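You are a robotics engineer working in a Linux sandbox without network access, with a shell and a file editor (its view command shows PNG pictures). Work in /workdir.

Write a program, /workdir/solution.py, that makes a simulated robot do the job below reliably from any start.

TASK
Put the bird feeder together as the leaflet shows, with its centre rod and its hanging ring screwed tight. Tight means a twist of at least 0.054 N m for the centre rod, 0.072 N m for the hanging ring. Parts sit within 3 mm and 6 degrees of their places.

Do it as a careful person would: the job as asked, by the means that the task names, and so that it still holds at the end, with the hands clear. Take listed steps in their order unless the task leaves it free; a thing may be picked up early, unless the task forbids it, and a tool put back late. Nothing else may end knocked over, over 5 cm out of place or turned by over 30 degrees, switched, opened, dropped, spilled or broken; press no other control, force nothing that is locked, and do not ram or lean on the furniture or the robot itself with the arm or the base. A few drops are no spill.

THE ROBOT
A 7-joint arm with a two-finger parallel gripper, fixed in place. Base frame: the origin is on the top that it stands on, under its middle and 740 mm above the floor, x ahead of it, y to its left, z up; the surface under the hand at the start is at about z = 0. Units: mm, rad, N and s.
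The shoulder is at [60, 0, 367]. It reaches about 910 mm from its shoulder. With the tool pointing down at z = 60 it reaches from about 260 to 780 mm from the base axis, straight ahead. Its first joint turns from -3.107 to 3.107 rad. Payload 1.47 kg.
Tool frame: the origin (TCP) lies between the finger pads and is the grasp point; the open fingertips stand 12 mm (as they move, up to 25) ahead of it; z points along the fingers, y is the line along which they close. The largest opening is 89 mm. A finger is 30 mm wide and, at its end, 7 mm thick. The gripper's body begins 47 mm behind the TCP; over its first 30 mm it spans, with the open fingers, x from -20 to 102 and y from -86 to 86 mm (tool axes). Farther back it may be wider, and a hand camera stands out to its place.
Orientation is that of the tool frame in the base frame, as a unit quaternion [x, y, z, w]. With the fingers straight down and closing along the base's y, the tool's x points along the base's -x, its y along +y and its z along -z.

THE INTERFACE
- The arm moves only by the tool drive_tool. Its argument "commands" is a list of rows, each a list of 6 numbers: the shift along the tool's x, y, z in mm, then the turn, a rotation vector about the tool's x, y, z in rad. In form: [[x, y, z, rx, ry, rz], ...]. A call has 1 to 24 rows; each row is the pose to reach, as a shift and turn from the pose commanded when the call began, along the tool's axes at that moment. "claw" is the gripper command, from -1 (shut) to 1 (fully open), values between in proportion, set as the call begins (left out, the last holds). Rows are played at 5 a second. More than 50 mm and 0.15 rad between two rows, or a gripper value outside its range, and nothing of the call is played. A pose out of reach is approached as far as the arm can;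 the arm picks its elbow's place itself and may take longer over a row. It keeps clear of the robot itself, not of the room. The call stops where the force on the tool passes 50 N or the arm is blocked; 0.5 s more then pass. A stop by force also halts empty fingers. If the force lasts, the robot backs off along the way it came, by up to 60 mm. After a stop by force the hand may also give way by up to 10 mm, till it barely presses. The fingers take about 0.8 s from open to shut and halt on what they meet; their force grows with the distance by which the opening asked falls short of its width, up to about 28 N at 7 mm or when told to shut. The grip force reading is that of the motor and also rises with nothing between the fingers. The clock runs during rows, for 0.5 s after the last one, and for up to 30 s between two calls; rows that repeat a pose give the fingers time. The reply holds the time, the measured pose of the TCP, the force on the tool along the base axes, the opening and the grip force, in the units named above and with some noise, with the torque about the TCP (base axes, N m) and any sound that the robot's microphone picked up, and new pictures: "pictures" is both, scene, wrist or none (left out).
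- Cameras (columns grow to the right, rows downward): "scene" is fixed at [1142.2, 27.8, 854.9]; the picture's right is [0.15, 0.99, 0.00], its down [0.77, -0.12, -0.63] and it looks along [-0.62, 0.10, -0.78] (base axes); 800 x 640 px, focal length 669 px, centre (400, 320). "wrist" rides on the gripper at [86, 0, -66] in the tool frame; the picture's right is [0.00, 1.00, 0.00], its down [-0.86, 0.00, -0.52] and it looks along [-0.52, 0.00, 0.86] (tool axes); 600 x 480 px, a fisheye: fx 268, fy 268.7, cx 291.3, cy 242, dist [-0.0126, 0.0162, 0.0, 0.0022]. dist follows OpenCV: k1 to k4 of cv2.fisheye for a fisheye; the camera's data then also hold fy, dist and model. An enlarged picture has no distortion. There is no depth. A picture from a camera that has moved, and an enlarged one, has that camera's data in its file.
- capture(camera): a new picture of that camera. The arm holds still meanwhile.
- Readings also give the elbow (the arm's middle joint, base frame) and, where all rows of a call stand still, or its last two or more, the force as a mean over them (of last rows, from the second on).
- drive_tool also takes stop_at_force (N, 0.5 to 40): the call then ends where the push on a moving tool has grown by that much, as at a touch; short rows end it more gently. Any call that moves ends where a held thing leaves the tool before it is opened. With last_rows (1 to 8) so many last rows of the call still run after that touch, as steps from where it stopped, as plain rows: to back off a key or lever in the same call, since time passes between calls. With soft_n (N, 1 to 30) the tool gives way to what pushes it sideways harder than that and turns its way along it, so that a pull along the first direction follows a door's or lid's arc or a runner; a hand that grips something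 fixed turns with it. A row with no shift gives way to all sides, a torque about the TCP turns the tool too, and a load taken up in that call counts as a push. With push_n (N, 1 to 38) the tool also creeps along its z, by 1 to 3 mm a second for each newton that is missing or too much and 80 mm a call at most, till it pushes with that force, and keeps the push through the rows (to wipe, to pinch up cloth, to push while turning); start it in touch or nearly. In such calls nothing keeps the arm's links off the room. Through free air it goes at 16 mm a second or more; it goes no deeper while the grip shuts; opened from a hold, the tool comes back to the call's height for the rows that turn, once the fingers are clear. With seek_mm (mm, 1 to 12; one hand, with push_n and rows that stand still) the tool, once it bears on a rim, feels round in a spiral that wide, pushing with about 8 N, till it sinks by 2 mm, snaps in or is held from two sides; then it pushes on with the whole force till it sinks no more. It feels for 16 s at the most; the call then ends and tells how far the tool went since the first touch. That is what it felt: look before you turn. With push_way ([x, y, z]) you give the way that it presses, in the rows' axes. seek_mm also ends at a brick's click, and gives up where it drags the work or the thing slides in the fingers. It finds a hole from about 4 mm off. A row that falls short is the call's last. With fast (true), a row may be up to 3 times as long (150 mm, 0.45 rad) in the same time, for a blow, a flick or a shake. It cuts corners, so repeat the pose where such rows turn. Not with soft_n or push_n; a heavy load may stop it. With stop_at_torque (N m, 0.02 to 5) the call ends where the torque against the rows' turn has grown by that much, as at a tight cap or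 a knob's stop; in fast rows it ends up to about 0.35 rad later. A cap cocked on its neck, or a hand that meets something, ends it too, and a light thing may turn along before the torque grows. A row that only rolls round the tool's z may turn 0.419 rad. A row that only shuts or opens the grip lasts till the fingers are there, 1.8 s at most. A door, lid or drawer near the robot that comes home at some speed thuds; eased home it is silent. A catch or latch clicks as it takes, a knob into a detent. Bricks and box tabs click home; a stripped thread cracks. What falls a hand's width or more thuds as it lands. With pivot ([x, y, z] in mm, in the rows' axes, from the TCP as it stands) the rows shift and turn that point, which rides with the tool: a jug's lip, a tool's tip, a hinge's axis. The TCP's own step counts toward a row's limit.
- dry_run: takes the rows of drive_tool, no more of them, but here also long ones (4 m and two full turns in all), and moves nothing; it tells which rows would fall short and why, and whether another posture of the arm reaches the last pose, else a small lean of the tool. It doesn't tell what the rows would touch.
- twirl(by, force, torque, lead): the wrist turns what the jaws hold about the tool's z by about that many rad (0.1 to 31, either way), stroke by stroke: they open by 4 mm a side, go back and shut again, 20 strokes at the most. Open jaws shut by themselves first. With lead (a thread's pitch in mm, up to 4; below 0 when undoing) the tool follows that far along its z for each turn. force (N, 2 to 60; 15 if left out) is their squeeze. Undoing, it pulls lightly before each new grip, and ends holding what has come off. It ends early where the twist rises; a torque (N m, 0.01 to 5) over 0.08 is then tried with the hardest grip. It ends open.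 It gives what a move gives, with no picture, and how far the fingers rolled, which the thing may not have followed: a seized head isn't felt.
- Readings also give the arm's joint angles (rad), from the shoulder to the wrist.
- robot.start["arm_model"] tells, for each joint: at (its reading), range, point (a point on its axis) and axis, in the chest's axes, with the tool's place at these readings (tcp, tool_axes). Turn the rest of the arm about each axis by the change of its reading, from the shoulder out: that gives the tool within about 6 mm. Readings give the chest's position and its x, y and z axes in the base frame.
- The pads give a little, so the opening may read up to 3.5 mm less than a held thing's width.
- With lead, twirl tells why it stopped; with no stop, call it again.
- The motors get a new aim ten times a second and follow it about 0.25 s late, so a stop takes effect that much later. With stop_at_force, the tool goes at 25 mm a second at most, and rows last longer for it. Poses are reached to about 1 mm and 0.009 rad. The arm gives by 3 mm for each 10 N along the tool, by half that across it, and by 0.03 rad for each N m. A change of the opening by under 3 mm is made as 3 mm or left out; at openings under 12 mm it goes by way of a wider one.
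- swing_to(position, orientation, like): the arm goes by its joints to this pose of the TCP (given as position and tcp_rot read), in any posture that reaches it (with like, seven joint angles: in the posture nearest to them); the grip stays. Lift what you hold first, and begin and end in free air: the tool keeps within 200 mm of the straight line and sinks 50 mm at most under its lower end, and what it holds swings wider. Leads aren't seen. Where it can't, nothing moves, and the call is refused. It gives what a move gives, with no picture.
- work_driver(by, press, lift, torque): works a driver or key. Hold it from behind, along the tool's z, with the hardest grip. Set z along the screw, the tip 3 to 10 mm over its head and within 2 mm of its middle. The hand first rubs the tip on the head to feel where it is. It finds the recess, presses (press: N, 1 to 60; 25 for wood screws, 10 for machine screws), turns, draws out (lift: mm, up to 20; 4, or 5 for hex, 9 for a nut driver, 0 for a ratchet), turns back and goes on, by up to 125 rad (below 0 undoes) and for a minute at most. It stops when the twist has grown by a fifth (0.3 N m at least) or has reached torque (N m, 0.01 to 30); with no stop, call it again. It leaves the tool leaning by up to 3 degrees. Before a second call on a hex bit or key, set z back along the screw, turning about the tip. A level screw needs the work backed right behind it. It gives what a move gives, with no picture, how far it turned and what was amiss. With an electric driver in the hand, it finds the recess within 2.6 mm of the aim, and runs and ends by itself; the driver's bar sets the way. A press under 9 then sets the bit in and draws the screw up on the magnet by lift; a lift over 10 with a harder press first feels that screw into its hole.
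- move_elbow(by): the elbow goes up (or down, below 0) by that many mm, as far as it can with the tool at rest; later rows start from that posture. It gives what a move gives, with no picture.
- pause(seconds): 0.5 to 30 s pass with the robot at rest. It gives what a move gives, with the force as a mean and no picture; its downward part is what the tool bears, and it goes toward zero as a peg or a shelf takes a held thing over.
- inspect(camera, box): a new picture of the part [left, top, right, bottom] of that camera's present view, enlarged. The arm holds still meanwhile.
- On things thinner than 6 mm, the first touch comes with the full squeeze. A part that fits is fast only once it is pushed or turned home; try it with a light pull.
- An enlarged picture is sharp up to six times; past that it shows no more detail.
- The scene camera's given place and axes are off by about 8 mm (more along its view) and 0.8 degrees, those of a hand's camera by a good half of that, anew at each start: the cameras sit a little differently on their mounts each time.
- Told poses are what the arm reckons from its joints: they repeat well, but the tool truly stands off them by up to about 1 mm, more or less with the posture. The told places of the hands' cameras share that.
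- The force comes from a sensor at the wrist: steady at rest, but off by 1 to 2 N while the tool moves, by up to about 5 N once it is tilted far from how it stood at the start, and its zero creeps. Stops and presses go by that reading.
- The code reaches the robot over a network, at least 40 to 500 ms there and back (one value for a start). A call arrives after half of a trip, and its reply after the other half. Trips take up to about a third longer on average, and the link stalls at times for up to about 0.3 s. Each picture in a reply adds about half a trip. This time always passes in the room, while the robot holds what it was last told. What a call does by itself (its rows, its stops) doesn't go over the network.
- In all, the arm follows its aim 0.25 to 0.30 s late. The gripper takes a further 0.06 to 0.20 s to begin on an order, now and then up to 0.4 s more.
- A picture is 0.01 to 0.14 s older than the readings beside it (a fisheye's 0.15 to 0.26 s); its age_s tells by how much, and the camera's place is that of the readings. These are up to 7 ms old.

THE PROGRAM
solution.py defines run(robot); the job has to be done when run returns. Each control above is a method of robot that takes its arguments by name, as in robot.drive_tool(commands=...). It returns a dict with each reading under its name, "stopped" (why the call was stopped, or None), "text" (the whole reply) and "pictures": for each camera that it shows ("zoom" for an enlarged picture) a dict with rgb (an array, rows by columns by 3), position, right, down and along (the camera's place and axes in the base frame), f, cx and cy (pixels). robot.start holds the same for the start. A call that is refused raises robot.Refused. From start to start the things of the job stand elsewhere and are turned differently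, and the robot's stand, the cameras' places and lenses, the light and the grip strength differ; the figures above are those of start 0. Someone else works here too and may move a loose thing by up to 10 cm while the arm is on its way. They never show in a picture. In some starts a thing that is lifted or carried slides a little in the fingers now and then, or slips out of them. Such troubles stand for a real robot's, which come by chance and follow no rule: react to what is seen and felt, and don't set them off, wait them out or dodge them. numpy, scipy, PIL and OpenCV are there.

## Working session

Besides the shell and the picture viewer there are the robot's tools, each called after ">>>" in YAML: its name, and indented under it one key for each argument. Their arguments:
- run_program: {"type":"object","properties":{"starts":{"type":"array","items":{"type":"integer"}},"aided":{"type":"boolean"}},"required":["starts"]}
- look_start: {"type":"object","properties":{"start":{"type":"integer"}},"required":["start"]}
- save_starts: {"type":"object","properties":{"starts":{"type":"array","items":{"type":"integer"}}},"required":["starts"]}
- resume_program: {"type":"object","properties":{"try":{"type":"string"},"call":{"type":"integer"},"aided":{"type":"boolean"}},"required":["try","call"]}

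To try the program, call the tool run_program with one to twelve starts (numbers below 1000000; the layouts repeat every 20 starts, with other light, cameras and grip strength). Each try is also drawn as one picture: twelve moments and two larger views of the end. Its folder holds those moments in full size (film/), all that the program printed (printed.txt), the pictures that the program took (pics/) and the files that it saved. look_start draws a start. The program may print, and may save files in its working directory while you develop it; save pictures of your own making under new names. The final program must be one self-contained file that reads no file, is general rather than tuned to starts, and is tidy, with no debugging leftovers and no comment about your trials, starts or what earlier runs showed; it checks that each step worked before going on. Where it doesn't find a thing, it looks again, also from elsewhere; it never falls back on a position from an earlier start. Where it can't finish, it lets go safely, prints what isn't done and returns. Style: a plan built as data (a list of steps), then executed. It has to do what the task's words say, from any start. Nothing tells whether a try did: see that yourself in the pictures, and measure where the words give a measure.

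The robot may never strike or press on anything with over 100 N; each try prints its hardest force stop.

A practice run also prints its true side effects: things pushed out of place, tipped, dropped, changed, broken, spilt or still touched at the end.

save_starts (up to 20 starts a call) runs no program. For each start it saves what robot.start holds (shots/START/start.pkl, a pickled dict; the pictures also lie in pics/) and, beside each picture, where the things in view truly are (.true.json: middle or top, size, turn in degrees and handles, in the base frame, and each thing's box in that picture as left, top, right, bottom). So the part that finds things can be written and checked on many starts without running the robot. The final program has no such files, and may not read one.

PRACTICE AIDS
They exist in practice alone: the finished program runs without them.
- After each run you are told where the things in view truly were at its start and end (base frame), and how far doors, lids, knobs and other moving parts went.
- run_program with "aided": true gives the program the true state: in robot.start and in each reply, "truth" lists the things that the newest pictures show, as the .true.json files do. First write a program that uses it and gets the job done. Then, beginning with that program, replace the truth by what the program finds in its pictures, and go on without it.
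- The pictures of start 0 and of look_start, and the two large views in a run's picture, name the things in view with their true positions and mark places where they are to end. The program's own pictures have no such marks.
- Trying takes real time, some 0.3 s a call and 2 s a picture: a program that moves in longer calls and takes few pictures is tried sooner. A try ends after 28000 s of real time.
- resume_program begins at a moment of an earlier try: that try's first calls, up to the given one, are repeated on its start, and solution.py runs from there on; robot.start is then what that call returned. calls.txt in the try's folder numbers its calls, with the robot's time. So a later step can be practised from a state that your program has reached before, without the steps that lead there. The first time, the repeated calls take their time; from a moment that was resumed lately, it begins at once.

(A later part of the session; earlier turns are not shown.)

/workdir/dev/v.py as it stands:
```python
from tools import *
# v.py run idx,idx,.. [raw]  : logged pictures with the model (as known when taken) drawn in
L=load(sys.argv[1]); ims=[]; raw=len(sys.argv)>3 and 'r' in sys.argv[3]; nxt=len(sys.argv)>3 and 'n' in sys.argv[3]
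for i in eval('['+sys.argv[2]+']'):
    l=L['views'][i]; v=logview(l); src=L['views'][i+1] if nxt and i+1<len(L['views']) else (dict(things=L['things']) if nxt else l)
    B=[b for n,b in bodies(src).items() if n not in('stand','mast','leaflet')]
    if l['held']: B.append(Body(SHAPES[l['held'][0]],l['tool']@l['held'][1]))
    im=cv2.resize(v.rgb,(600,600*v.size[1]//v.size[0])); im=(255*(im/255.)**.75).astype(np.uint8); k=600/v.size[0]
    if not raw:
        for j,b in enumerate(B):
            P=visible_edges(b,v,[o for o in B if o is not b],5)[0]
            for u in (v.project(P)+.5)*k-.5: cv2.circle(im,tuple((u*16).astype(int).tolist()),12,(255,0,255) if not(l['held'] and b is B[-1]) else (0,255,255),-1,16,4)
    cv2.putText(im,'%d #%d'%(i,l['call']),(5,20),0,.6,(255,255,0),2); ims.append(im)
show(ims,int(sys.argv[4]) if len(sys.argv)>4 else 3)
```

>>> run_program:
  starts: [1,2,3,5,6,8,9]

```text
start 1: the program ran to its end; ended at 1574 s after 817 calls; force stops 0; side effects: none; picture: runs/018_start1/film.png
truly, at the start (base frame, mm): feeder base middle [578.0, 41.0, 13.0], turned 134.0 degrees; seed cone middle [786.0, -44.0, 21.0], turned 135.0 degrees; grooved post middle [502.0, 255.0, 54.0], turned 135.0 degrees; clear pane middle [231.0, 221.0, 44.0], turned 135.0 degrees; perch middle [329.0, 124.0, 25.0], turned 135.0 degrees; grooved post middle [468.0, 288.0, 54.0], turned 135.0 degrees; clear pane middle [264.0, 255.0, 44.0], turned 135.0 degrees; perch middle [362.0, 157.0, 25.0], turned 135.0 degrees; grooved post middle [405.0, 294.0, 18.0], turned 135.0 degrees; clear pane middle [298.0, 288.0, 44.0], turned 135.0 degrees; perch middle [452.0, 364.0, 14.0], turned -58.0 degrees; grooved post middle [400.0, 356.0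, 54.0], turned 135.0 degrees; clear pane middle [331.0, 321.0, 44.0], turned 135.0 degrees; perch middle [429.0, 223.0, 25.0], turned 135.0 degrees; top frame middle [876.0, -141.0, 16.0], turned 135.0 degrees; copper roof middle [701.0, -171.0, 24.0], turned 135.0 degrees
truly, at the end (base frame, mm): feeder base middle [579.0, 42.0, 13.0], turned 133.0 degrees; seed cone middle [579.0, 42.0, 25.0], turned -21.0 degrees; grooved post middle [580.0, 98.0, 58.0], turned 133.0 degrees; clear pane middle [608.0, 69.0, 66.0], turned -47.0 degrees; perch middle [639.0, 99.0, 29.0], turned 133.0 degrees; perch middle [518.0, -15.0, 29.0], turned -47.0 degrees; grooved post middle [635.0, 40.0, 58.0], turned -137.0 degrees; perch middle [636.0, -19.0, 29.0], turned -137.0 degrees; grooved post middle [522.0, 44.0, 58.0], turned 133.0 degrees; clear pane middle [551.0, 71.0, 66.0], turned 43.0 degrees; perch middle [522.0, 102.0, 29.0], turned -137.0 degrees; top frame middle [579.0, 42.0, 112.0], turned 133.0 degrees; copper roof middle [579.0, 42.0, 136.0], turned 145.0 degrees; rain washer middle [579.0, 42.0, 159.0], turned 156.0 degrees; hanging ring middle [579.0, 42.0, 185.0], turned 80.0 degrees; pane tray middle [362.0, 253.0, 15.0], turned 135.0 degrees
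== survey call 26 real 194
== rod 1 call 103 real 378
== cone call 132 real 474
== post 1 call 153 real 519
== post 2 call 172 real 571
post 3: no grip is in reach
== post 3 call 207 real 668
== post 4 call 257 real 810
== pane 1 call 280 real 881
== pane 2 call 302 real 957
== pane 3 call 324 real 1034
== pane 4 call 347 real 1124
== perch 1 call 368 real 1177
perch 2: the part does not go in
== perch 2 call 545 real 1677
== perch 3 call 571 real 1747
== perch 4 call 598 real 1823
frame: the part is not where it was seen
== frame call 630 real 1944
== roof call 652 real 2016
washer: nothing bears the part in its place
washer: there is no clear way for the arm
washer: no place is in reach with this grip
washer: no place is in reach with this grip
washer: no place is in reach with this grip
washer: no place is in reach with this grip
washer: the part was set down
== washer call 717 real 2193
== ring call 805 real 2787
review []
calls 814 pictures 169 real 2811 s cpu 405 s

start 2: the program ran to its end; ended at 2822 s after 1313 calls; force stops 0; side effects: none; picture: runs/018_start2/film.png
truly, at the start (base frame, mm): feeder base middle [346.0, -337.0, 13.0], turned 0.0 degrees; seed cone middle [159.0, -405.0, 21.0], turned -2.0 degrees; grooved post middle [575.0, -385.0, 54.0], turned 0.0 degrees; clear pane middle [743.0, -170.0, 44.0], turned 0.0 degrees; perch middle [605.0, -170.0, 25.0], turned 0.0 degrees; grooved post middle [623.0, -385.0, 54.0], turned 0.0 degrees; clear pane middle [743.0, -217.0, 44.0], turned 0.0 degrees; perch middle [605.0, -217.0, 25.0], turned 0.0 degrees; grooved post middle [671.0, -385.0, 54.0], turned 0.0 degrees; clear pane middle [743.0, -264.0, 44.0], turned 0.0 degrees; perch middle [605.0, -264.0,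 25.0], turned 0.0 degrees; grooved post middle [719.0, -385.0, 54.0], turned 0.0 degrees; clear pane middle [743.0, -311.0, 44.0], turned 0.0 degrees; perch middle [605.0, -311.0, 25.0], turned 0.0 degrees; top frame middle [28.0, -396.0, 16.0], turned -2.0 degrees; copper roof middle [134.0, -255.0, 24.0], turned -2.0 degrees
truly, at the end (base frame, mm): feeder base middle [345.0, -338.0, 13.0], turned -4.0 degrees; grooved post middle [383.0, -380.0, 58.0], turned -94.0 degrees; clear pane middle [342.0, -378.0, 66.0], turned -4.0 degrees; perch middle [340.0, -421.0, 29.0], turned -4.0 degrees; perch middle [351.0, -255.0, 29.0], turned -4.0 degrees; grooved post middle [388.0, -301.0, 58.0], turned -4.0 degrees; clear pane middle [385.0, -340.0, 66.0], turned -94.0 degrees; perch middle [428.0, -344.0, 29.0], turned -94.0 degrees; top frame middle [345.0, -338.0, 112.0], turned 85.0 degrees; copper roof middle [345.0, -338.0, 136.0], turned 18.0 degrees; rain washer middle [356.0, -360.0, 146.0], turned 42.0 degrees; centre rod middle [345.0, -338.0, 94.0], turned 40.0 degrees; hanging ring middle [10.0, -211.0, 26.0], turned -2.0 degrees; pane tray middle [677.0, -285.0, 15.0], turned 0.0 degrees; feeder leaflet middle [421.0, -22.0, 133.0], turned -1.0 degrees
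== survey call 26 real 113
== rod 1 call 99 real 326
== cone call 123 real 409
== post 1 call 142 real 456
== post 2 call 161 real 507
== post 3 call 180 real 561
== post 4 call 199 real 623
pane 1: the part does not go in
pane 1: the part does not go in
pane 1: the part does not go in
pane 1: the part does not go in
== pane 1 call 432 real 1539
== pane 2 call 453 real 1633
== pane 3 call 475 real 1717
== pane 4 call 497 real 1803
== perch 1 call 518 real 1866
perch 2: the part does not go in
perch 2: nothing bears the part in its place
perch 2: nothing bears the part in its place
perch 2: the part does not show in its place
perch 2: the part is not where it was seen
== perch 2 call 679 real 2489
== perch 3 call 701 real 2560
== perch 4 call 727 real 2643
== frame call 750 real 2728
== roof call 771 real 2822
washer: nothing bears the part in its place
washer: nothing bears the part in its place
washer: the part does not show in its place
washer: the part was not found
washer: the part was not found
washer: the part was not found
washer: the part was not found
washer: the part was not found
washer: the part was not found
washer: the part was not found
washer: the part was not found
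washer: the part was not found
washer: the part was not found
washer: the part was not found
washer: the part was not found
washer: the part was not found
washer: the part was not found
washer: the part was not found
washer: the part was not found
washer: the part was not found
washer: the part was not found
washer: the part was not found
washer: the part was not found
Traceback (most recent call last):
  File "solution.py", line 2006, in run
    (dev_main if 'dev_main' in globals() else _run)(_Robot(robot))
    ~~~~~~~~~~~~~~~~~~~~~~~~~~~~~~~~~~~~~~~~~~~~~~~^^^^^^^^^^^^^^^
  File "solution.py", line 2030, in dev_main
    job.fit(step); _save(job, step.name)
    ~~~~~~~^^^^^^
  File "solution.py", line 1937, in fit
    raise Trouble(f"the {name} could not be fitted")
<run_path>.Trouble: the washer could not be fitted
calls 1313 pictures 312 real 4394 s cpu 765 s

start 3: the program ran to its end; ended at 1567 s after 899 calls; force stops 0; side effects: none; picture: runs/018_start3/film.png
truly, at the start (base frame, mm): feeder base middle [571.0, 108.0, 13.0], turned 132.0 degrees; seed cone middle [801.0, 42.0, 21.0], turned 128.0 degrees; grooved post middle [502.0, 325.0, 54.0], turned 135.0 degrees; clear pane middle [231.0, 292.0, 44.0], turned 135.0 degrees; perch middle [329.0, 194.0, 25.0], turned 135.0 degrees; grooved post middle [468.0, 359.0, 54.0], turned 135.0 degrees; clear pane middle [264.0, 325.0, 44.0], turned 135.0 degrees; perch middle [362.0, 228.0, 25.0], turned 135.0 degrees; grooved post middle [434.0, 393.0, 54.0], turned 135.0 degrees; clear pane middle [298.0, 359.0, 44.0], turned 135.0 degrees; perch middle [395.0, 261.0, 25.0], turned 135.0 degrees; grooved post middle [400.0, 427.0, 54.0], turned 135.0 degrees; clear pane middle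 [331.0, 392.0, 44.0], turned 135.0 degrees; perch middle [429.0, 294.0, 25.0], turned 135.0 degrees; top frame middle [878.0, -65.0, 16.0], turned 128.0 degrees; copper roof middle [701.0, -74.0, 24.0], turned 128.0 degrees
truly, at the end (base frame, mm): feeder base middle [571.0, 110.0, 13.0], turned 132.0 degrees; seed cone middle [571.0, 109.0, 25.0], turned 64.0 degrees; grooved post middle [574.0, 167.0, 58.0], turned 132.0 degrees; clear pane middle [602.0, 137.0, 66.0], turned -48.0 degrees; perch middle [329.0, 194.0, 25.0], turned 135.0 degrees; grooved post middle [569.0, 53.0, 58.0], turned 132.0 degrees; clear pane middle [542.0, 84.0, 66.0], turned -48.0 degrees; perch middle [362.0, 228.0, 25.0], turned 135.0 degrees; grooved post middle [515.0, 113.0, 58.0], turned 132.0 degrees; clear pane middle [599.0, 81.0, 66.0], turned 41.0 degrees; perch middle [394.0, 260.0, 25.0], turned 135.0 degrees; grooved post middle [628.0, 107.0, 58.0], turned 132.0 degrees; clear pane middle [545.0, 140.0, 66.0], turned 42.0 degrees; perch middle [516.0, 172.0, 29.0], turned -138.0 degrees; top frame middle [878.0, -65.0, 16.0], turned 128.0 degrees; copper roof middle [701.0, -74.0, 24.0], turned 128.0 degrees
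== survey call 26 real 124
== rod 1 call 99 real 313
== cone call 123 real 396
== post 1 call 141 real 442
== post 2 call 160 real 499
== post 3 call 181 real 554
== post 4 call 200 real 612
== pane 1 call 223 real 701
== pane 2 call 247 real 799
== pane 3 call 283 real 941
== pane 4 call 306 real 1030
== perch 1 call 331 real 1096
perch 2: the part does not go in
perch 2: the part does not go in
perch 2: the part does not go in
perch 2: the part does not go in
perch 2: the part does not go in
perch 2: the part does not go in
perch 2: the part was set down
perch 2: the part does not go in
perch 2: the part does not go in
perch 2: the part does not go in
perch 2: the part does not go in
perch 2: the part does not go in
perch 2: the part does not go in
perch 2: the part was set down
Traceback (most recent call last):
  File "solution.py", line 2006, in run
    (dev_main if 'dev_main' in globals() else _run)(_Robot(robot))
    ~~~~~~~~~~~~~~~~~~~~~~~~~~~~~~~~~~~~~~~~~~~~~~~^^^^^^^^^^^^^^^
  File "solution.py", line 2030, in dev_main
    job.fit(step); _save(job, step.name)
    ~~~~~~~^^^^^^
  File "solution.py", line 1937, in fit
    raise Trouble(f"the {name} could not be fitted")
<run_path>.Trouble: the perch 2 could not be fitted
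calls 899 pictures 123 real 2827 s cpu 269 s

start 5: the program ran to its end; ended at 1363 s after 580 calls; force stops 0; side effects: none; picture: runs/018_start5/film.png
truly, at the start (base frame, mm): feeder base middle [426.0, 63.0, 13.0], turned 38.0 degrees; seed cone middle [382.0, -157.0, 21.0], turned 46.0 degrees; grooved post middle [679.0, 134.0, 54.0], turned 45.0 degrees; clear pane middle [646.0, 405.0, 44.0], turned 45.0 degrees; perch middle [569.0, 434.0, 5.0], turned -124.0 degrees; grooved post middle [713.0, 168.0, 54.0], turned 45.0 degrees; clear pane middle [679.0, 372.0, 44.0], turned 45.0 degrees; perch middle [581.0, 274.0, 25.0], turned 45.0 degrees; grooved post middle [747.0, 202.0, 54.0], turned 45.0 degrees; clear pane middle [712.0, 339.0, 44.0], turned 45.0 degrees; perch middle [614.0, 241.0, 25.0], turned 45.0 degrees; grooved post middle [781.0, 236.0, 54.0], turned 45.0 degrees; clear pane middle [745.0, 305.0, 44.0], turned 45.0 degrees; perch middle [648.0, 208.0, 25.0], turned 45.0 degrees; top frame middle [287.0, -249.0, 16.0], turned 46.0 degrees; copper roof middle [254.0, -75.0, 24.0], turned 46.0 degrees
truly, at the end (base frame, mm): feeder base middle [425.0, 64.0, 13.0], turned 23.0 degrees; seed cone middle [425.0, 65.0, 25.0], turned 74.0 degrees; grooved post middle [447.0, 116.0, 58.0], turned 23.0 degrees; clear pane middle [410.0, 101.0, 66.0], turned 22.0 degrees; perch middle [569.0, 434.0, 5.0], turned -124.0 degrees; grooved post middle [403.0, 12.0, 58.0], turned 23.0 degrees; clear pane middle [439.0, 28.0, 66.0], turned -157.0 degrees; perch middle [583.0, 275.0, 25.0], turned 45.0 degrees; grooved post middle [373.0, 86.0, 58.0], turned 24.0 degrees; clear pane middle [714.0, 339.0, 44.0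], turned 45.0 degrees; perch middle [616.0, 241.0, 25.0], turned 45.0 degrees; grooved post middle [477.0, 43.0, 58.0], turned 112.0 degrees; clear pane middle [474.0, -69.0, 36.0], turned 85.0 degrees; perch middle [649.0, 208.0, 25.0], turned 45.0 degrees; top frame middle [287.0, -249.0, 16.0], turned 46.0 degrees; copper roof middle [254.0, -75.0, 24.0], turned 46.0 degrees
== survey call 26 real 162
== rod 1 call 108 real 394
== cone call 132 real 483
== post 1 call 151 real 537
== post 2 call 169 real 595
== post 3 call 188 real 658
== post 4 call 208 real 724
pane 1: the part does not go in
pane 1: the part does not go in
pane 1: nothing bears the part in its place
pane 1: nothing bears the part in its place
pane 1: nothing bears the part in its place
pane 1: nothing bears the part in its place
pane 1: the part was set down
pane 1: the part does not go in
pane 1: no place is in reach with this grip
pane 1: no place is in reach with this grip
pane 1: no place is in reach with this grip
pane 1: the part does not go in
pane 1: the part does not go in
pane 1: the part was set down
pane 1: no grip is in reach
== pane 1 call 531 real 2202
pane 2: no grip is in reach
pane 2: no place is in reach with this grip
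== pane 2 call 580 real 2484
pane 3: no grip is in reach
pane 3: no grip is in reach
pane 3: no grip is in reach
pane 3: no grip is in reach
pane 3: no grip is in reach
pane 3: no grip is in reach
pane 3: no grip is in reach
pane 3: no grip is in reach
pane 3: no grip is in reach
pane 3: no grip is in reach
pane 3: no grip is in reach
pane 3: no grip is in reach
pane 3: no grip is in reach
pane 3: no grip is in reach
pane 3: no grip is in reach
pane 3: no grip is in reach
pane 3: no grip is in reach
pane 3: no grip is in reach
pane 3: no grip is in reach
pane 3: no grip is in reach
pane 3: no grip is in reach
pane 3: no grip is in reach
pane 3: no grip is in reach
pane 3: no grip is in reach
Traceback (most recent call last):
  File "solution.py", line 2006, in run
    (dev_main if 'dev_main' in globals() else _run)(_Robot(robot))
    ~~~~~~~~~~~~~~~~~~~~~~~~~~~~~~~~~~~~~~~~~~~~~~~^^^^^^^^^^^^^^^
  File "solution.py", line 2030, in dev_main
    job.fit(step); _save(job, step.name)
    ~~~~~~~^^^^^^
  File "solution.py", line 1937, in fit
    raise Trouble(f"the {name} could not be fitted")
<run_path>.Trouble: the pane 3 could not be fitted
calls 580 pictures 107 real 2515 s cpu 363 s

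start 6: the program ran to its end; ended at 1537 s after 763 calls; force stops 0; side effects: bf perch1 is still touched; picture: runs/018_start6/film.png
truly, at the start (base frame, mm): feeder base middle [594.0, 37.0, 13.0], turned 132.0 degrees; seed cone middle [786.0, -44.0, 21.0], turned 135.0 degrees; grooved post middle [488.0, 245.0, 54.0], turned 131.0 degrees; clear pane middle [215.0, 233.0, 44.0], turned 131.0 degrees; perch middle [305.0, 128.0, 25.0], turned 131.0 degrees; grooved post middle [457.0, 281.0, 54.0], turned 131.0 degrees; clear pane middle [251.0, 263.0, 44.0], turned 131.0 degrees; perch middle [341.0, 158.0, 25.0], turned 131.0 degrees; grooved post middle [425.0, 318.0, 54.0], turned 131.0 degrees; clear pane middle [287.0, 294.0, 44.0], turned 131.0 degrees; perch middle [376.0, 189.0, 25.0], turned 131.0 degrees; grooved post middle [394.0, 354.0, 54.0], turned 131.0 degrees; clear pane middle [322.0, 324.0, 44.0], turned 131.0 degrees; perch middle [412.0, 219.0, 25.0], turned 131.0 degrees; top frame middle [876.0, -141.0, 16.0], turned 135.0 degrees; copper roof middle [701.0, -171.0, 24.0], turned 135.0 degrees
truly, at the end (base frame, mm): feeder base middle [593.0, 38.0, 13.0], turned 133.0 degrees; grooved post middle [595.0, 95.0, 58.0], turned 133.0 degrees; clear pane middle [622.0, 65.0, 66.0], turned -47.0 degrees; perch middle [305.0, 128.0, 25.0], turned 131.0 degrees; grooved post middle [591.0, -19.0, 58.0], turned 133.0 degrees; clear pane middle [564.0, 10.0, 66.0], turned -47.0 degrees; perch middle [526.0, -26.0, 25.0], turned -47.0 degrees; grooved post middle [537.0, 40.0, 58.0], turned 133.0 degrees; clear pane middle [620.0, 8.0, 66.0], turned 42.0 degrees; perch middle [650.0, -23.0, 29.0], turned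 43.0 degrees; grooved post middle [650.0, 36.0, 58.0], turned 133.0 degrees; clear pane middle [566.0, 67.0, 66.0], turned 44.0 degrees; perch middle [537.0, 99.0, 29.0], turned -137.0 degrees; top frame middle [876.0, -141.0, 16.0], turned 135.0 degrees; copper roof middle [701.0, -171.0, 24.0], turned 135.0 degrees; rain washer middle [820.0, -230.0, 8.0], turned 135.0 degrees
== survey call 26 real 132
== rod 1 call 97 real 328
cone: the part is not where it was seen
== cone call 132 real 442
== post 1 call 152 real 490
== post 2 call 171 real 543
== post 3 call 191 real 599
== post 4 call 210 real 658
== pane 1 call 232 real 742
== pane 2 call 254 real 830
== pane 3 call 276 real 913
pane 4: the part does not go in
== pane 4 call 355 real 1303
== perch 1 call 382 real 1381
== perch 2 call 430 real 1532
perch 3: the part does not go in
perch 3: nothing bears the part in its place
perch 3: nothing bears the part in its place
perch 3: the part does not show in its place
perch 3: nothing bears the part in its place
perch 3: nothing bears the part in its place
perch 3: nothing bears the part in its place
perch 3: the part does not show in its place
perch 3: nothing bears the part in its place
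perch 3: nothing bears the part in its place
perch 3: nothing bears the part in its place
Traceback (most recent call last):
  File "solution.py", line 2006, in run
    (dev_main if 'dev_main' in globals() else _run)(_Robot(robot))
    ~~~~~~~~~~~~~~~~~~~~~~~~~~~~~~~~~~~~~~~~~~~~~~~^^^^^^^^^^^^^^^
  File "solution.py", line 2030, in dev_main
    job.fit(step); _save(job, step.name)
    ~~~~~~~^^^^^^
  File "solution.py", line 1937, in fit
    raise Trouble(f"the {name} could not be fitted")
<run_path>.Trouble: the perch 3 could not be fitted
calls 762 pictures 144 real 2639 s cpu 311 s

start 8: the program ran to its end; ended at 1620 s after 961 calls; force stops 0; side effects: none; picture: runs/018_start8/film.png
truly, at the start (base frame, mm): feeder base middle [553.0, 12.0, 13.0], turned 134.0 degrees; seed cone middle [787.0, -32.0, 21.0], turned 137.0 degrees; grooved post middle [502.0, 255.0, 54.0], turned 135.0 degrees; clear pane middle [231.0, 221.0, 44.0], turned 135.0 degrees; perch middle [329.0, 124.0, 25.0], turned 135.0 degrees; grooved post middle [468.0, 289.0, 54.0], turned 135.0 degrees; clear pane middle [264.0, 255.0, 44.0], turned 135.0 degrees; perch middle [362.0, 157.0, 25.0], turned 135.0 degrees; grooved post middle [434.0, 323.0, 54.0], turned 135.0 degrees; clear pane middle [298.0, 288.0, 44.0], turned 135.0 degrees; perch middle [224.0, 104.0, 5.0], turned 131.0 degrees; grooved post middle [400.0, 356.0, 54.0], turned 135.0 degrees; clear pane middle [331.0, 321.0, 44.0], turned 135.0 degrees; perch middle [428.0, 224.0, 25.0], turned 135.0 degrees; top frame middle [881.0, -125.0, 16.0], turned 137.0 degrees; copper roof middle [708.0, -162.0, 24.0], turned 137.0 degrees
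truly, at the end (base frame, mm): feeder base middle [554.0, 11.0, 13.0], turned 132.0 degrees; grooved post middle [557.0, 67.0, 58.0], turned 132.0 degrees; clear pane middle [584.0, 38.0, 66.0], turned -48.0 degrees; perch middle [326.0, 117.0, 25.0], turned 136.0 degrees; grooved post middle [551.0, -46.0, 58.0], turned 42.0 degrees; clear pane middle [524.0, -16.0, 66.0], turned -48.0 degrees; perch middle [609.0, -51.0, 29.0], turned 42.0 degrees; grooved post middle [498.0, 13.0, 58.0], turned 132.0 degrees; clear pane middle [580.0, -19.0, 66.0], turned 42.0 degrees; perch middle [486.0, 142.0, 5.0], turned -121.0 degrees; grooved post middle [611.0, 8.0, 58.0], turned 132.0 degrees; clear pane middle [527.0, 40.0, 66.0], turned 43.0 degrees; perch middle [499.0, 73.0, 29.0], turned -138.0 degrees; top frame middle [881.0, -125.0, 16.0], turned 137.0 degrees; copper roof middle [708.0, -162.0, 24.0], turned 137.0 degrees; rain washer middle [828.0, -216.0, 8.0], turned 137.0 degrees
== survey call 26 real 163
== rod 1 call 96 real 343
cone: the part is not where it was seen
== cone call 129 real 442
== post 1 call 148 real 486
== post 2 call 167 real 536
== post 3 call 188 real 586
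== post 4 call 207 real 642
== pane 1 call 230 real 719
== pane 2 call 252 real 802
pane 3: the part does not go in
pane 3: the part slipped out of the fingers
== pane 3 call 305 real 1004
pane 4: the part does not go in
pane 4: the part does not go in
pane 4: the part does not go in
pane 4: the part does not go in
pane 4: the part does not go in
pane 4: the part was set down
== pane 4 call 562 real 1763
== perch 1 call 583 real 1815
perch 2: the part does not go in
perch 2: the part does not go in
perch 2: the part does not go in
perch 2: the part does not go in
perch 2: the part does not go in
perch 2: the part does not go in
perch 2: the part was set down
perch 2: no grip is in reach
perch 2: no grip is in reach
== perch 2 call 960 real 2944
perch 3: no grip is in reach
perch 3: no grip is in reach
perch 3: no grip is in reach
perch 3: no grip is in reach
perch 3: no grip is in reach
perch 3: no grip is in reach
perch 3: no grip is in reach
perch 3: no grip is in reach
perch 3: no grip is in reach
perch 3: no grip is in reach
perch 3: no grip is in reach
perch 3: no grip is in reach
perch 3: no grip is in reach
perch 3: no grip is in reach
perch 3: no grip is in reach
perch 3: no grip is in reach
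perch 3: no grip is in reach
perch 3: no grip is in reach
perch 3: no grip is in reach
perch 3: no grip is in reach
perch 3: no grip is in reach
perch 3: no grip is in reach
perch 3: no grip is in reach
perch 3: no grip is in reach
Traceback (most recent call last):
  File "solution.py", line 2006, in run
    (dev_main if 'dev_main' in globals() else _run)(_Robot(robot))
    ~~~~~~~~~~~~~~~~~~~~~~~~~~~~~~~~~~~~~~~~~~~~~~~^^^^^^^^^^^^^^^
  File "solution.py", line 2030, in dev_main
    job.fit(step); _save(job, step.name)
    ~~~~~~~^^^^^^
  File "solution.py", line 1937, in fit
    raise Trouble(f"the {name} could not be fitted")
<run_path>.Trouble: the perch 3 could not be fitted
calls 960 pictures 125 real 2996 s cpu 347 s

start 9: the program ran to its end; ended at 1135 s after 608 calls; force stops 0; side effects: none; picture: runs/018_start9/film.png
truly, at the start (base frame, mm): feeder base middle [419.0, 65.0, 13.0], turned 43.0 degrees; seed cone middle [381.0, -156.0, 21.0], turned 46.0 degrees; grooved post middle [679.0, 134.0, 54.0], turned 45.0 degrees; clear pane middle [646.0, 405.0, 44.0], turned 45.0 degrees; perch middle [548.0, 308.0, 25.0], turned 45.0 degrees; grooved post middle [713.0, 168.0, 54.0], turned 45.0 degrees; clear pane middle [679.0, 372.0, 44.0], turned 45.0 degrees; perch middle [581.0, 274.0, 25.0], turned 45.0 degrees; grooved post middle [747.0, 202.0, 54.0], turned 45.0 degrees; clear pane middle [712.0, 339.0, 44.0], turned 45.0 degrees; perch middle [614.0, 241.0, 25.0], turned 45.0 degrees; grooved post middle [781.0, 236.0, 54.0], turned 45.0 degrees; clear pane middle [745.0, 305.0, 44.0], turned 45.0 degrees; perch middle [648.0, 208.0, 25.0], turned 45.0 degrees; top frame middle [286.0, -248.0, 16.0], turned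 46.0 degrees; copper roof middle [252.0, -74.0, 24.0], turned 46.0 degrees
truly, at the end (base frame, mm): feeder base middle [421.0, 65.0, 13.0], turned 42.0 degrees; seed cone middle [421.0, 65.0, 25.0], turned 82.0 degrees; grooved post middle [424.0, 121.0, 58.0], turned 42.0 degrees; clear pane middle [452.0, 91.0, 66.0], turned -48.0 degrees; perch middle [548.0, 308.0, 25.0], turned 45.0 degrees; grooved post middle [418.0, 9.0, 58.0], turned 42.0 degrees; clear pane middle [392.0, 39.0, 66.0], turned 131.0 degrees; perch middle [455.0, 216.0, 21.0], turned 46.0 degrees; grooved post middle [365.0, 68.0, 58.0], turned 42.0 degrees; clear pane middle [448.0, 36.0, 66.0], turned 42.0 degrees; perch middle [477.0, 3.0, 29.0], turned 42.0 degrees; grooved post middle [478.0, 62.0, 58.0], turned 132.0 degrees; clear pane middle [395.0, 95.0, 66.0], turned 42.0 degrees; perch middle [366.0, 127.0, 29.0], turned 42.0 degrees; top frame middle [286.0, -248.0, 16.0], turned 46.0 degrees; copper roof middle [252.0, -74.0, 24.0], turned 46.0 degrees
== survey call 26 real 119
== rod 1 call 98 real 311
== cone call 122 real 397
== post 1 call 141 real 444
== post 2 call 159 real 490
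== post 3 call 178 real 543
== post 4 call 198 real 601
pane 1: the part does not go in
pane 1: the part does not go in
pane 1: the part does not go in
pane 1: the part does not go in
pane 1: the part does not go in
pane 1: the part does not go in
pane 1: the part was set down
== pane 1 call 476 real 1604
== pane 2 call 504 real 1707
== pane 3 call 525 real 1790
== pane 4 call 547 real 1880
== perch 1 call 567 real 1935
== perch 2 call 587 real 1993
perch 3: there is no clear way for the arm
perch 3: there is no clear way for the arm
perch 3: there is no clear way for the arm
perch 3: there is no clear way for the arm
perch 3: there is no clear way for the arm
perch 3: there is no clear way for the arm
perch 3: the part was set down
perch 3: no grip is in reach
perch 3: no grip is in reach
perch 3: no grip is in reach
perch 3: no grip is in reach
perch 3: no grip is in reach
perch 3: no grip is in reach
perch 3: no grip is in reach
perch 3: no grip is in reach
perch 3: no grip is in reach
perch 3: no grip is in reach
perch 3: no grip is in reach
perch 3: no grip is in reach
perch 3: no grip is in reach
perch 3: no grip is in reach
perch 3: no grip is in reach
Traceback (most recent call last):
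  File "solution.py", line 2006, in run
    (dev_main if 'dev_main' in globals() else _run)(_Robot(robot))
    ~~~~~~~~~~~~~~~~~~~~~~~~~~~~~~~~~~~~~~~~~~~~~~~^^^^^^^^^^^^^^^
  File "solution.py", line 2030, in dev_main
    job.fit(step); _save(job, step.name)
    ~~~~~~~^^^^^^
  File "solution.py", line 1937, in fit
    raise Trouble(f"the {name} could not be fitted")
<run_path>.Trouble: the perch 3 could not be fitted
calls 608 pictures 94 real 2091 s cpu 264 s
```

```bash
cd /workdir/runs; awk '/== pane 4/{f=1} f' 018_start3/dbg.log | cut -c1-140 | head -64
```

```text
#306 p63 !! == pane 4 call 306 real 1030
#306 p63 plan perch 1 final grip 4 [433.19 297.71  55.9  -44.8 ]
#311 p64 confirm perch 1 0.98 [-0.84  0.81 -0.11 -0.05]
#314 p64 gap 12.0 [-0.2  0.3 -1.2]
#319 p65 load 0.82 [ 0.22 -0.46  0.26] [-0.78 -0.29 -0.47]
#320 p66 follow base 0.60 [-0.2   0.02 -0.15 -0.08]
#322 p66 lower [ 0.63  0.09 13.81] [-0.4  0.1 -0.5]
#324 p66 lower [ 0.37  0.27 13.6 ] [-0.7 -0.2 -0.3]
#326 p66 lower [-0.16  0.17  0.58] [-0.2 -0.8  0.1]
#331 p68 follow base 0.67 [ 0.02  0.28 -0.06 -0.03]
#331 p68 above perch 1 0.97 [0.17 0.73 0.37] 0.97 1.1
#331 p68 !! == perch 1 call 331 real 1096
#331 p68 plan perch 2 final grip 3 [400.08 264.35  55.9  135.2 ]
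#334 p69 confirm perch 2 0.96 [-0.64 -0.32 -0.09  0.2 ]
#337 p69 gap 12.0 [-0.2  0.  -1.1]
#343 p70 load 0.80 [0.73 0.32 0.22] [-0.35 -0.16 -0.47]
#344 p71 follow base 0.63 [-0.27 -0.45  0.47  0.08]
#346 p71 lower [ 0.46 -0.49 14.43] [-0.5 -0.8  0.1]
#348 p71 lower [ 0.21  0.03 14.17] [-0.4 -0.8 -0.2]
#350 p71 lower [-0.08  0.15 14.27] [-0.4 -0.5 -0.1]
#352 p71 lower [-0.67 -0.22 13.86] [-0.2 -0.5 -0.2]
#354 p71 lower [ 0.63 -0.32 13.96] [-0.5 -0.6 -0.5]
#356 p71 lower [ 1.03  0.48 13.96] [-0.4 -0.6 -0.4]
#358 p71 lower [-0.48  0.85 14.04] [ 0.  -0.5 -0.7]
#360 p71 lower [-1.31 -1.39 14.06] [-0.4 -0.2 -0.1]
#362 p71 lower [-0.11 -1.79 14.16] [-0.3 -0.2  0. ]
#364 p71 lower [ 0.82 -1.95 14.14] [ 0.  -0.9 -0.5]
#366 p71 lower [ 1.72 -0.35 14.14] [-0.2 -0.7 -0.7]
#368 p71 lower [ 1.39  1.01 13.96] [ 0.3 -0.5 -0.6]
#370 p71 lower [-0.31  1.81 13.86] [ 0.  -0.7 -0.9]
#372 p71 lower [-1.41  2.51 13.06] [-0.6 -0.2 -0.6]
#374 p71 lower [-1.61  0.11 13.76] [-0.1 -0.5 -0.6]
#374 p71 !! perch 2: the part does not go in
#378 p72 load 0.80 [ 0.   -0.22  0.05] [ 0.09  0.04 -0.66]
#379 p73 follow base 0.62 [-0.18  0.24  0.53  0.09]
#381 p73 lower [-0.01 -0.5  14.34] [-0.3 -0.4 -0.1]
#383 p73 lower [ 0.3   0.29 14.35] [-0.4 -0.5 -0.7]
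#385 p73 lower [ 0.71  0.56 14.23] [ 0.2 -0.2 -0.5]
#387 p73 lower [-0.47 -0.75 14.13] [-0.3 -0.3 -0.3]
#389 p73 lower [ 0.83 -0.05 14.13] [-0.3 -0.5  0. ]
#391 p73 lower [ 0.92  0.38 14.12] [-0.1 -0.3 -1.2]
#393 p73 lower [-0.68  0.18 14.12] [-0.2 -0.7 -0.4]
#395 p73 lower [-1.48 -0.72 14.02] [-0.3 -0.6 -0.4]
#397 p73 lower [-0.28 -2.12 13.92] [-0.2 -0.5 -0.5]
#399 p73 lower [ 1.34 -1.31 14.04] [-0.3 -0.5 -0.6]
#401 p73 lower [ 1.73 -0.32 14.04] [-0.3 -0.7 -0.7]
#403 p73 lower [ 1.53  1.5  13.94] [-0.2 -0.6 -0.4]
#405 p73 lower [ 0.63  1.4  13.84] [ 0.  -0.4 -0.9]
#407 p73 lower [-0.96  1.49 13.74] [-0.4 -0.5 -0.6]
#409 p73 lower [-1.36  0.09 13.64] [-0.2 -0.6 -0.5]
#409 p73 !! perch 2: the part does not go in
#413 p74 load 0.80 [ 0.05 -0.19  0.01] [ 0.64 -0.03 -0.56]
#414 p75 follow base 0.62 [ 0.06 -0.02  0.38  0.04]
#416 p75 lower [-0.09 -0.5  14.59] [-0.2 -0.7 -0.3]
#418 p75 lower [ 0.36 -0.77 14.38] [-0.5 -0.5 -0.2]
#420 p75 lower [-0.16 -0.84 14.4 ] [-0.6 -0.2 -0.6]
#422 p75 lower [-1.09 -0.99 14.46] [-0.2 -0.6 -0.2]
#424 p75 lower [ 0.49 -1.11 14.49] [-0.3 -0.5 -0.5]
#426 p75 lower [ 1.19  0.59 14.29] [-0.4 -0.5 -0.6]
#428 p75 lower [-0.71  0.69 14.19] [-0.5 -0.9 -0.7]
#430 p75 lower [-1.01 -1.71 14.49] [-0.4 -0.7 -0.6]
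#432 p75 lower [ 0.39 -1.91 14.19] [-0.7 -0.5 -0.3]
#434 p75 lower [ 1.79 -1.21 14.39] [-0.6 -0.6 -0.8]
#436 p75 lower [ 2.29 -0.01 14.29] [-0.6 -0.7 -0.7]
```

```bash
cd /workdir/runs && awk '/== post 4/{f=1} f' 018_start9/dbg.log | cut -c1-140 | head -50
```

```text
#198 p43 !! == post 4 call 198 real 601
#198 p43 plan pane 1 base grip 6 [736.17 296.31  94.8   45.22]
#202 p44 confirm pane 1 0.97 [ 0.74  0.44 -0.04  0.01]
#205 p44 gap 2.8 [0.2 0.4 0.3]
#209 p45 load 1.00 [-6.31  6.18 -0.03] [ 0.34 -0.2   5.61]
#210 p46 follow base 0.87 [-0.04  0.29 -0.13 -0.04]
#210 p46 replan (False, 'base')
#213 p47 load 1.00 [ 0.14 -0.08  0.01] [ 0.03 -0.02  0.01]
#214 p48 follow base 0.88 [ 0.4  -0.35  0.15 -0.01]
#216 p48 lower [ 1.91  0.88 69.85] [0.  0.4 0.3]
#218 p48 lower [ 0.64  0.61 69.9 ] [0.  0.4 1. ]
#220 p48 lower [ 0.91  0.88 70.06] [0.7 0.2 1.3]
#222 p48 lower [ 0.38 -0.36 69.93] [0.4 0.2 1.6]
#224 p48 lower [ 1.91 -0.43 70.34] [0.5 0.3 1.2]
#226 p48 lower [ 1.88  0.93 70.08] [-0.2  0.1  1.4]
#228 p48 lower [ 0.46  1.01 69.7 ] [0.1 0.4 0.6]
#230 p48 lower [-0.97 -1.02 70.02] [0.3 0.3 1.6]
#232 p48 lower [ 1.15 -0.9  69.97] [0.1 0.2 1.2]
#234 p48 lower [ 1.8  -1.48 70.41] [0.3 0.4 1. ]
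#236 p48 lower [ 2.71  0.37 70.14] [0.  0.6 1.1]
#238 p48 lower [ 2.23  1.06 69.96] [0.  0.1 1.3]
#240 p48 lower [ 0.93  2.06 69.84] [-0.1  0.4  1.2]
#242 p48 lower [-0.97  1.7  70.02] [ 0.3 -0.1  0.8]
#244 p48 lower [-0.06  1.11 69.89] [0.2 0.5 1.1]
#244 p48 !! pane 1: the part does not go in
#248 p49 load 1.00 [-0.19  0.19  0.01] [-0.04 -0.01  0.02]
#249 p50 follow base 0.88 [-0.07  0.19  0.01 -0.01]
#251 p50 lower [ 0.98  0.38 69.52] [0.3 0.2 1.3]
#253 p50 lower [ 1.97  0.22 69.88] [0.3 0.3 1. ]
#255 p50 lower [ 1.02  0.04 69.82] [0.4 0.2 0.9]
#257 p50 lower [ 0.43 -0.5  69.54] [0.3 0.2 1.1]
#259 p50 lower [ 1.4   0.5  69.64] [0.1 0.5 1.5]
#261 p50 lower [ 1.46  0.87 69.95] [0.1 0.4 1.1]
#263 p50 lower [-0.3   1.   69.54] [0.6 0.1 1. ]
#265 p50 lower [-0.46 -1.38 69.47] [0.3 0.2 1.4]
#267 p50 lower [ 1.37 -1.67 69.63] [-0.2  0.5  1.1]
#269 p50 lower [ 2.43 -1.43 69.57] [0.2 0.5 1.1]
#271 p50 lower [ 3.19  0.63 69.69] [0.1 0.1 0.7]
#273 p50 lower [ 2.15  1.4  69.85] [0.3 0.6 1. ]
#275 p50 lower [ 0.64  1.79 69.81] [0.1 0.3 1.5]
#277 p50 lower [-0.93  1.24 69.62] [0.4 0.4 0.5]
#279 p50 lower [-0.61  0.43 69.29] [0.3 0.3 0.7]
#279 p50 !! pane 1: the part does not go in
#283 p51 load 0.94 [-0.19  0.25 -0.05] [0.27 0.05 0.1 ]
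#284 p52 follow base 0.89 [ 0.14  0.16  0.11 -0.03]
#286 p52 lower [ 0.99  0.35 69.25] [0.3 0.2 1.6]
#288 p52 lower [ 0.94  0.69 69.09] [-0.2  0.5  1.4]
#290 p52 lower [ 1.14  0.85 69.1 ] [0.1 0.4 1.6]
#292 p52 lower [-0.07 -0.72 69.04] [0.3 0.5 1.2]
#294 p52 lower [ 1.17 -0.58 69.07] [0.2 0.5 1.2]
```

```bash
cd /workdir/dev && python3 v.py 018_start3 "65,66,70,71" n 2 && cp ../pics/m.png ../pics/m1.png && python3 v.py 018_start9 "44,45,47,48" n 2
```

```text
(no output)
```

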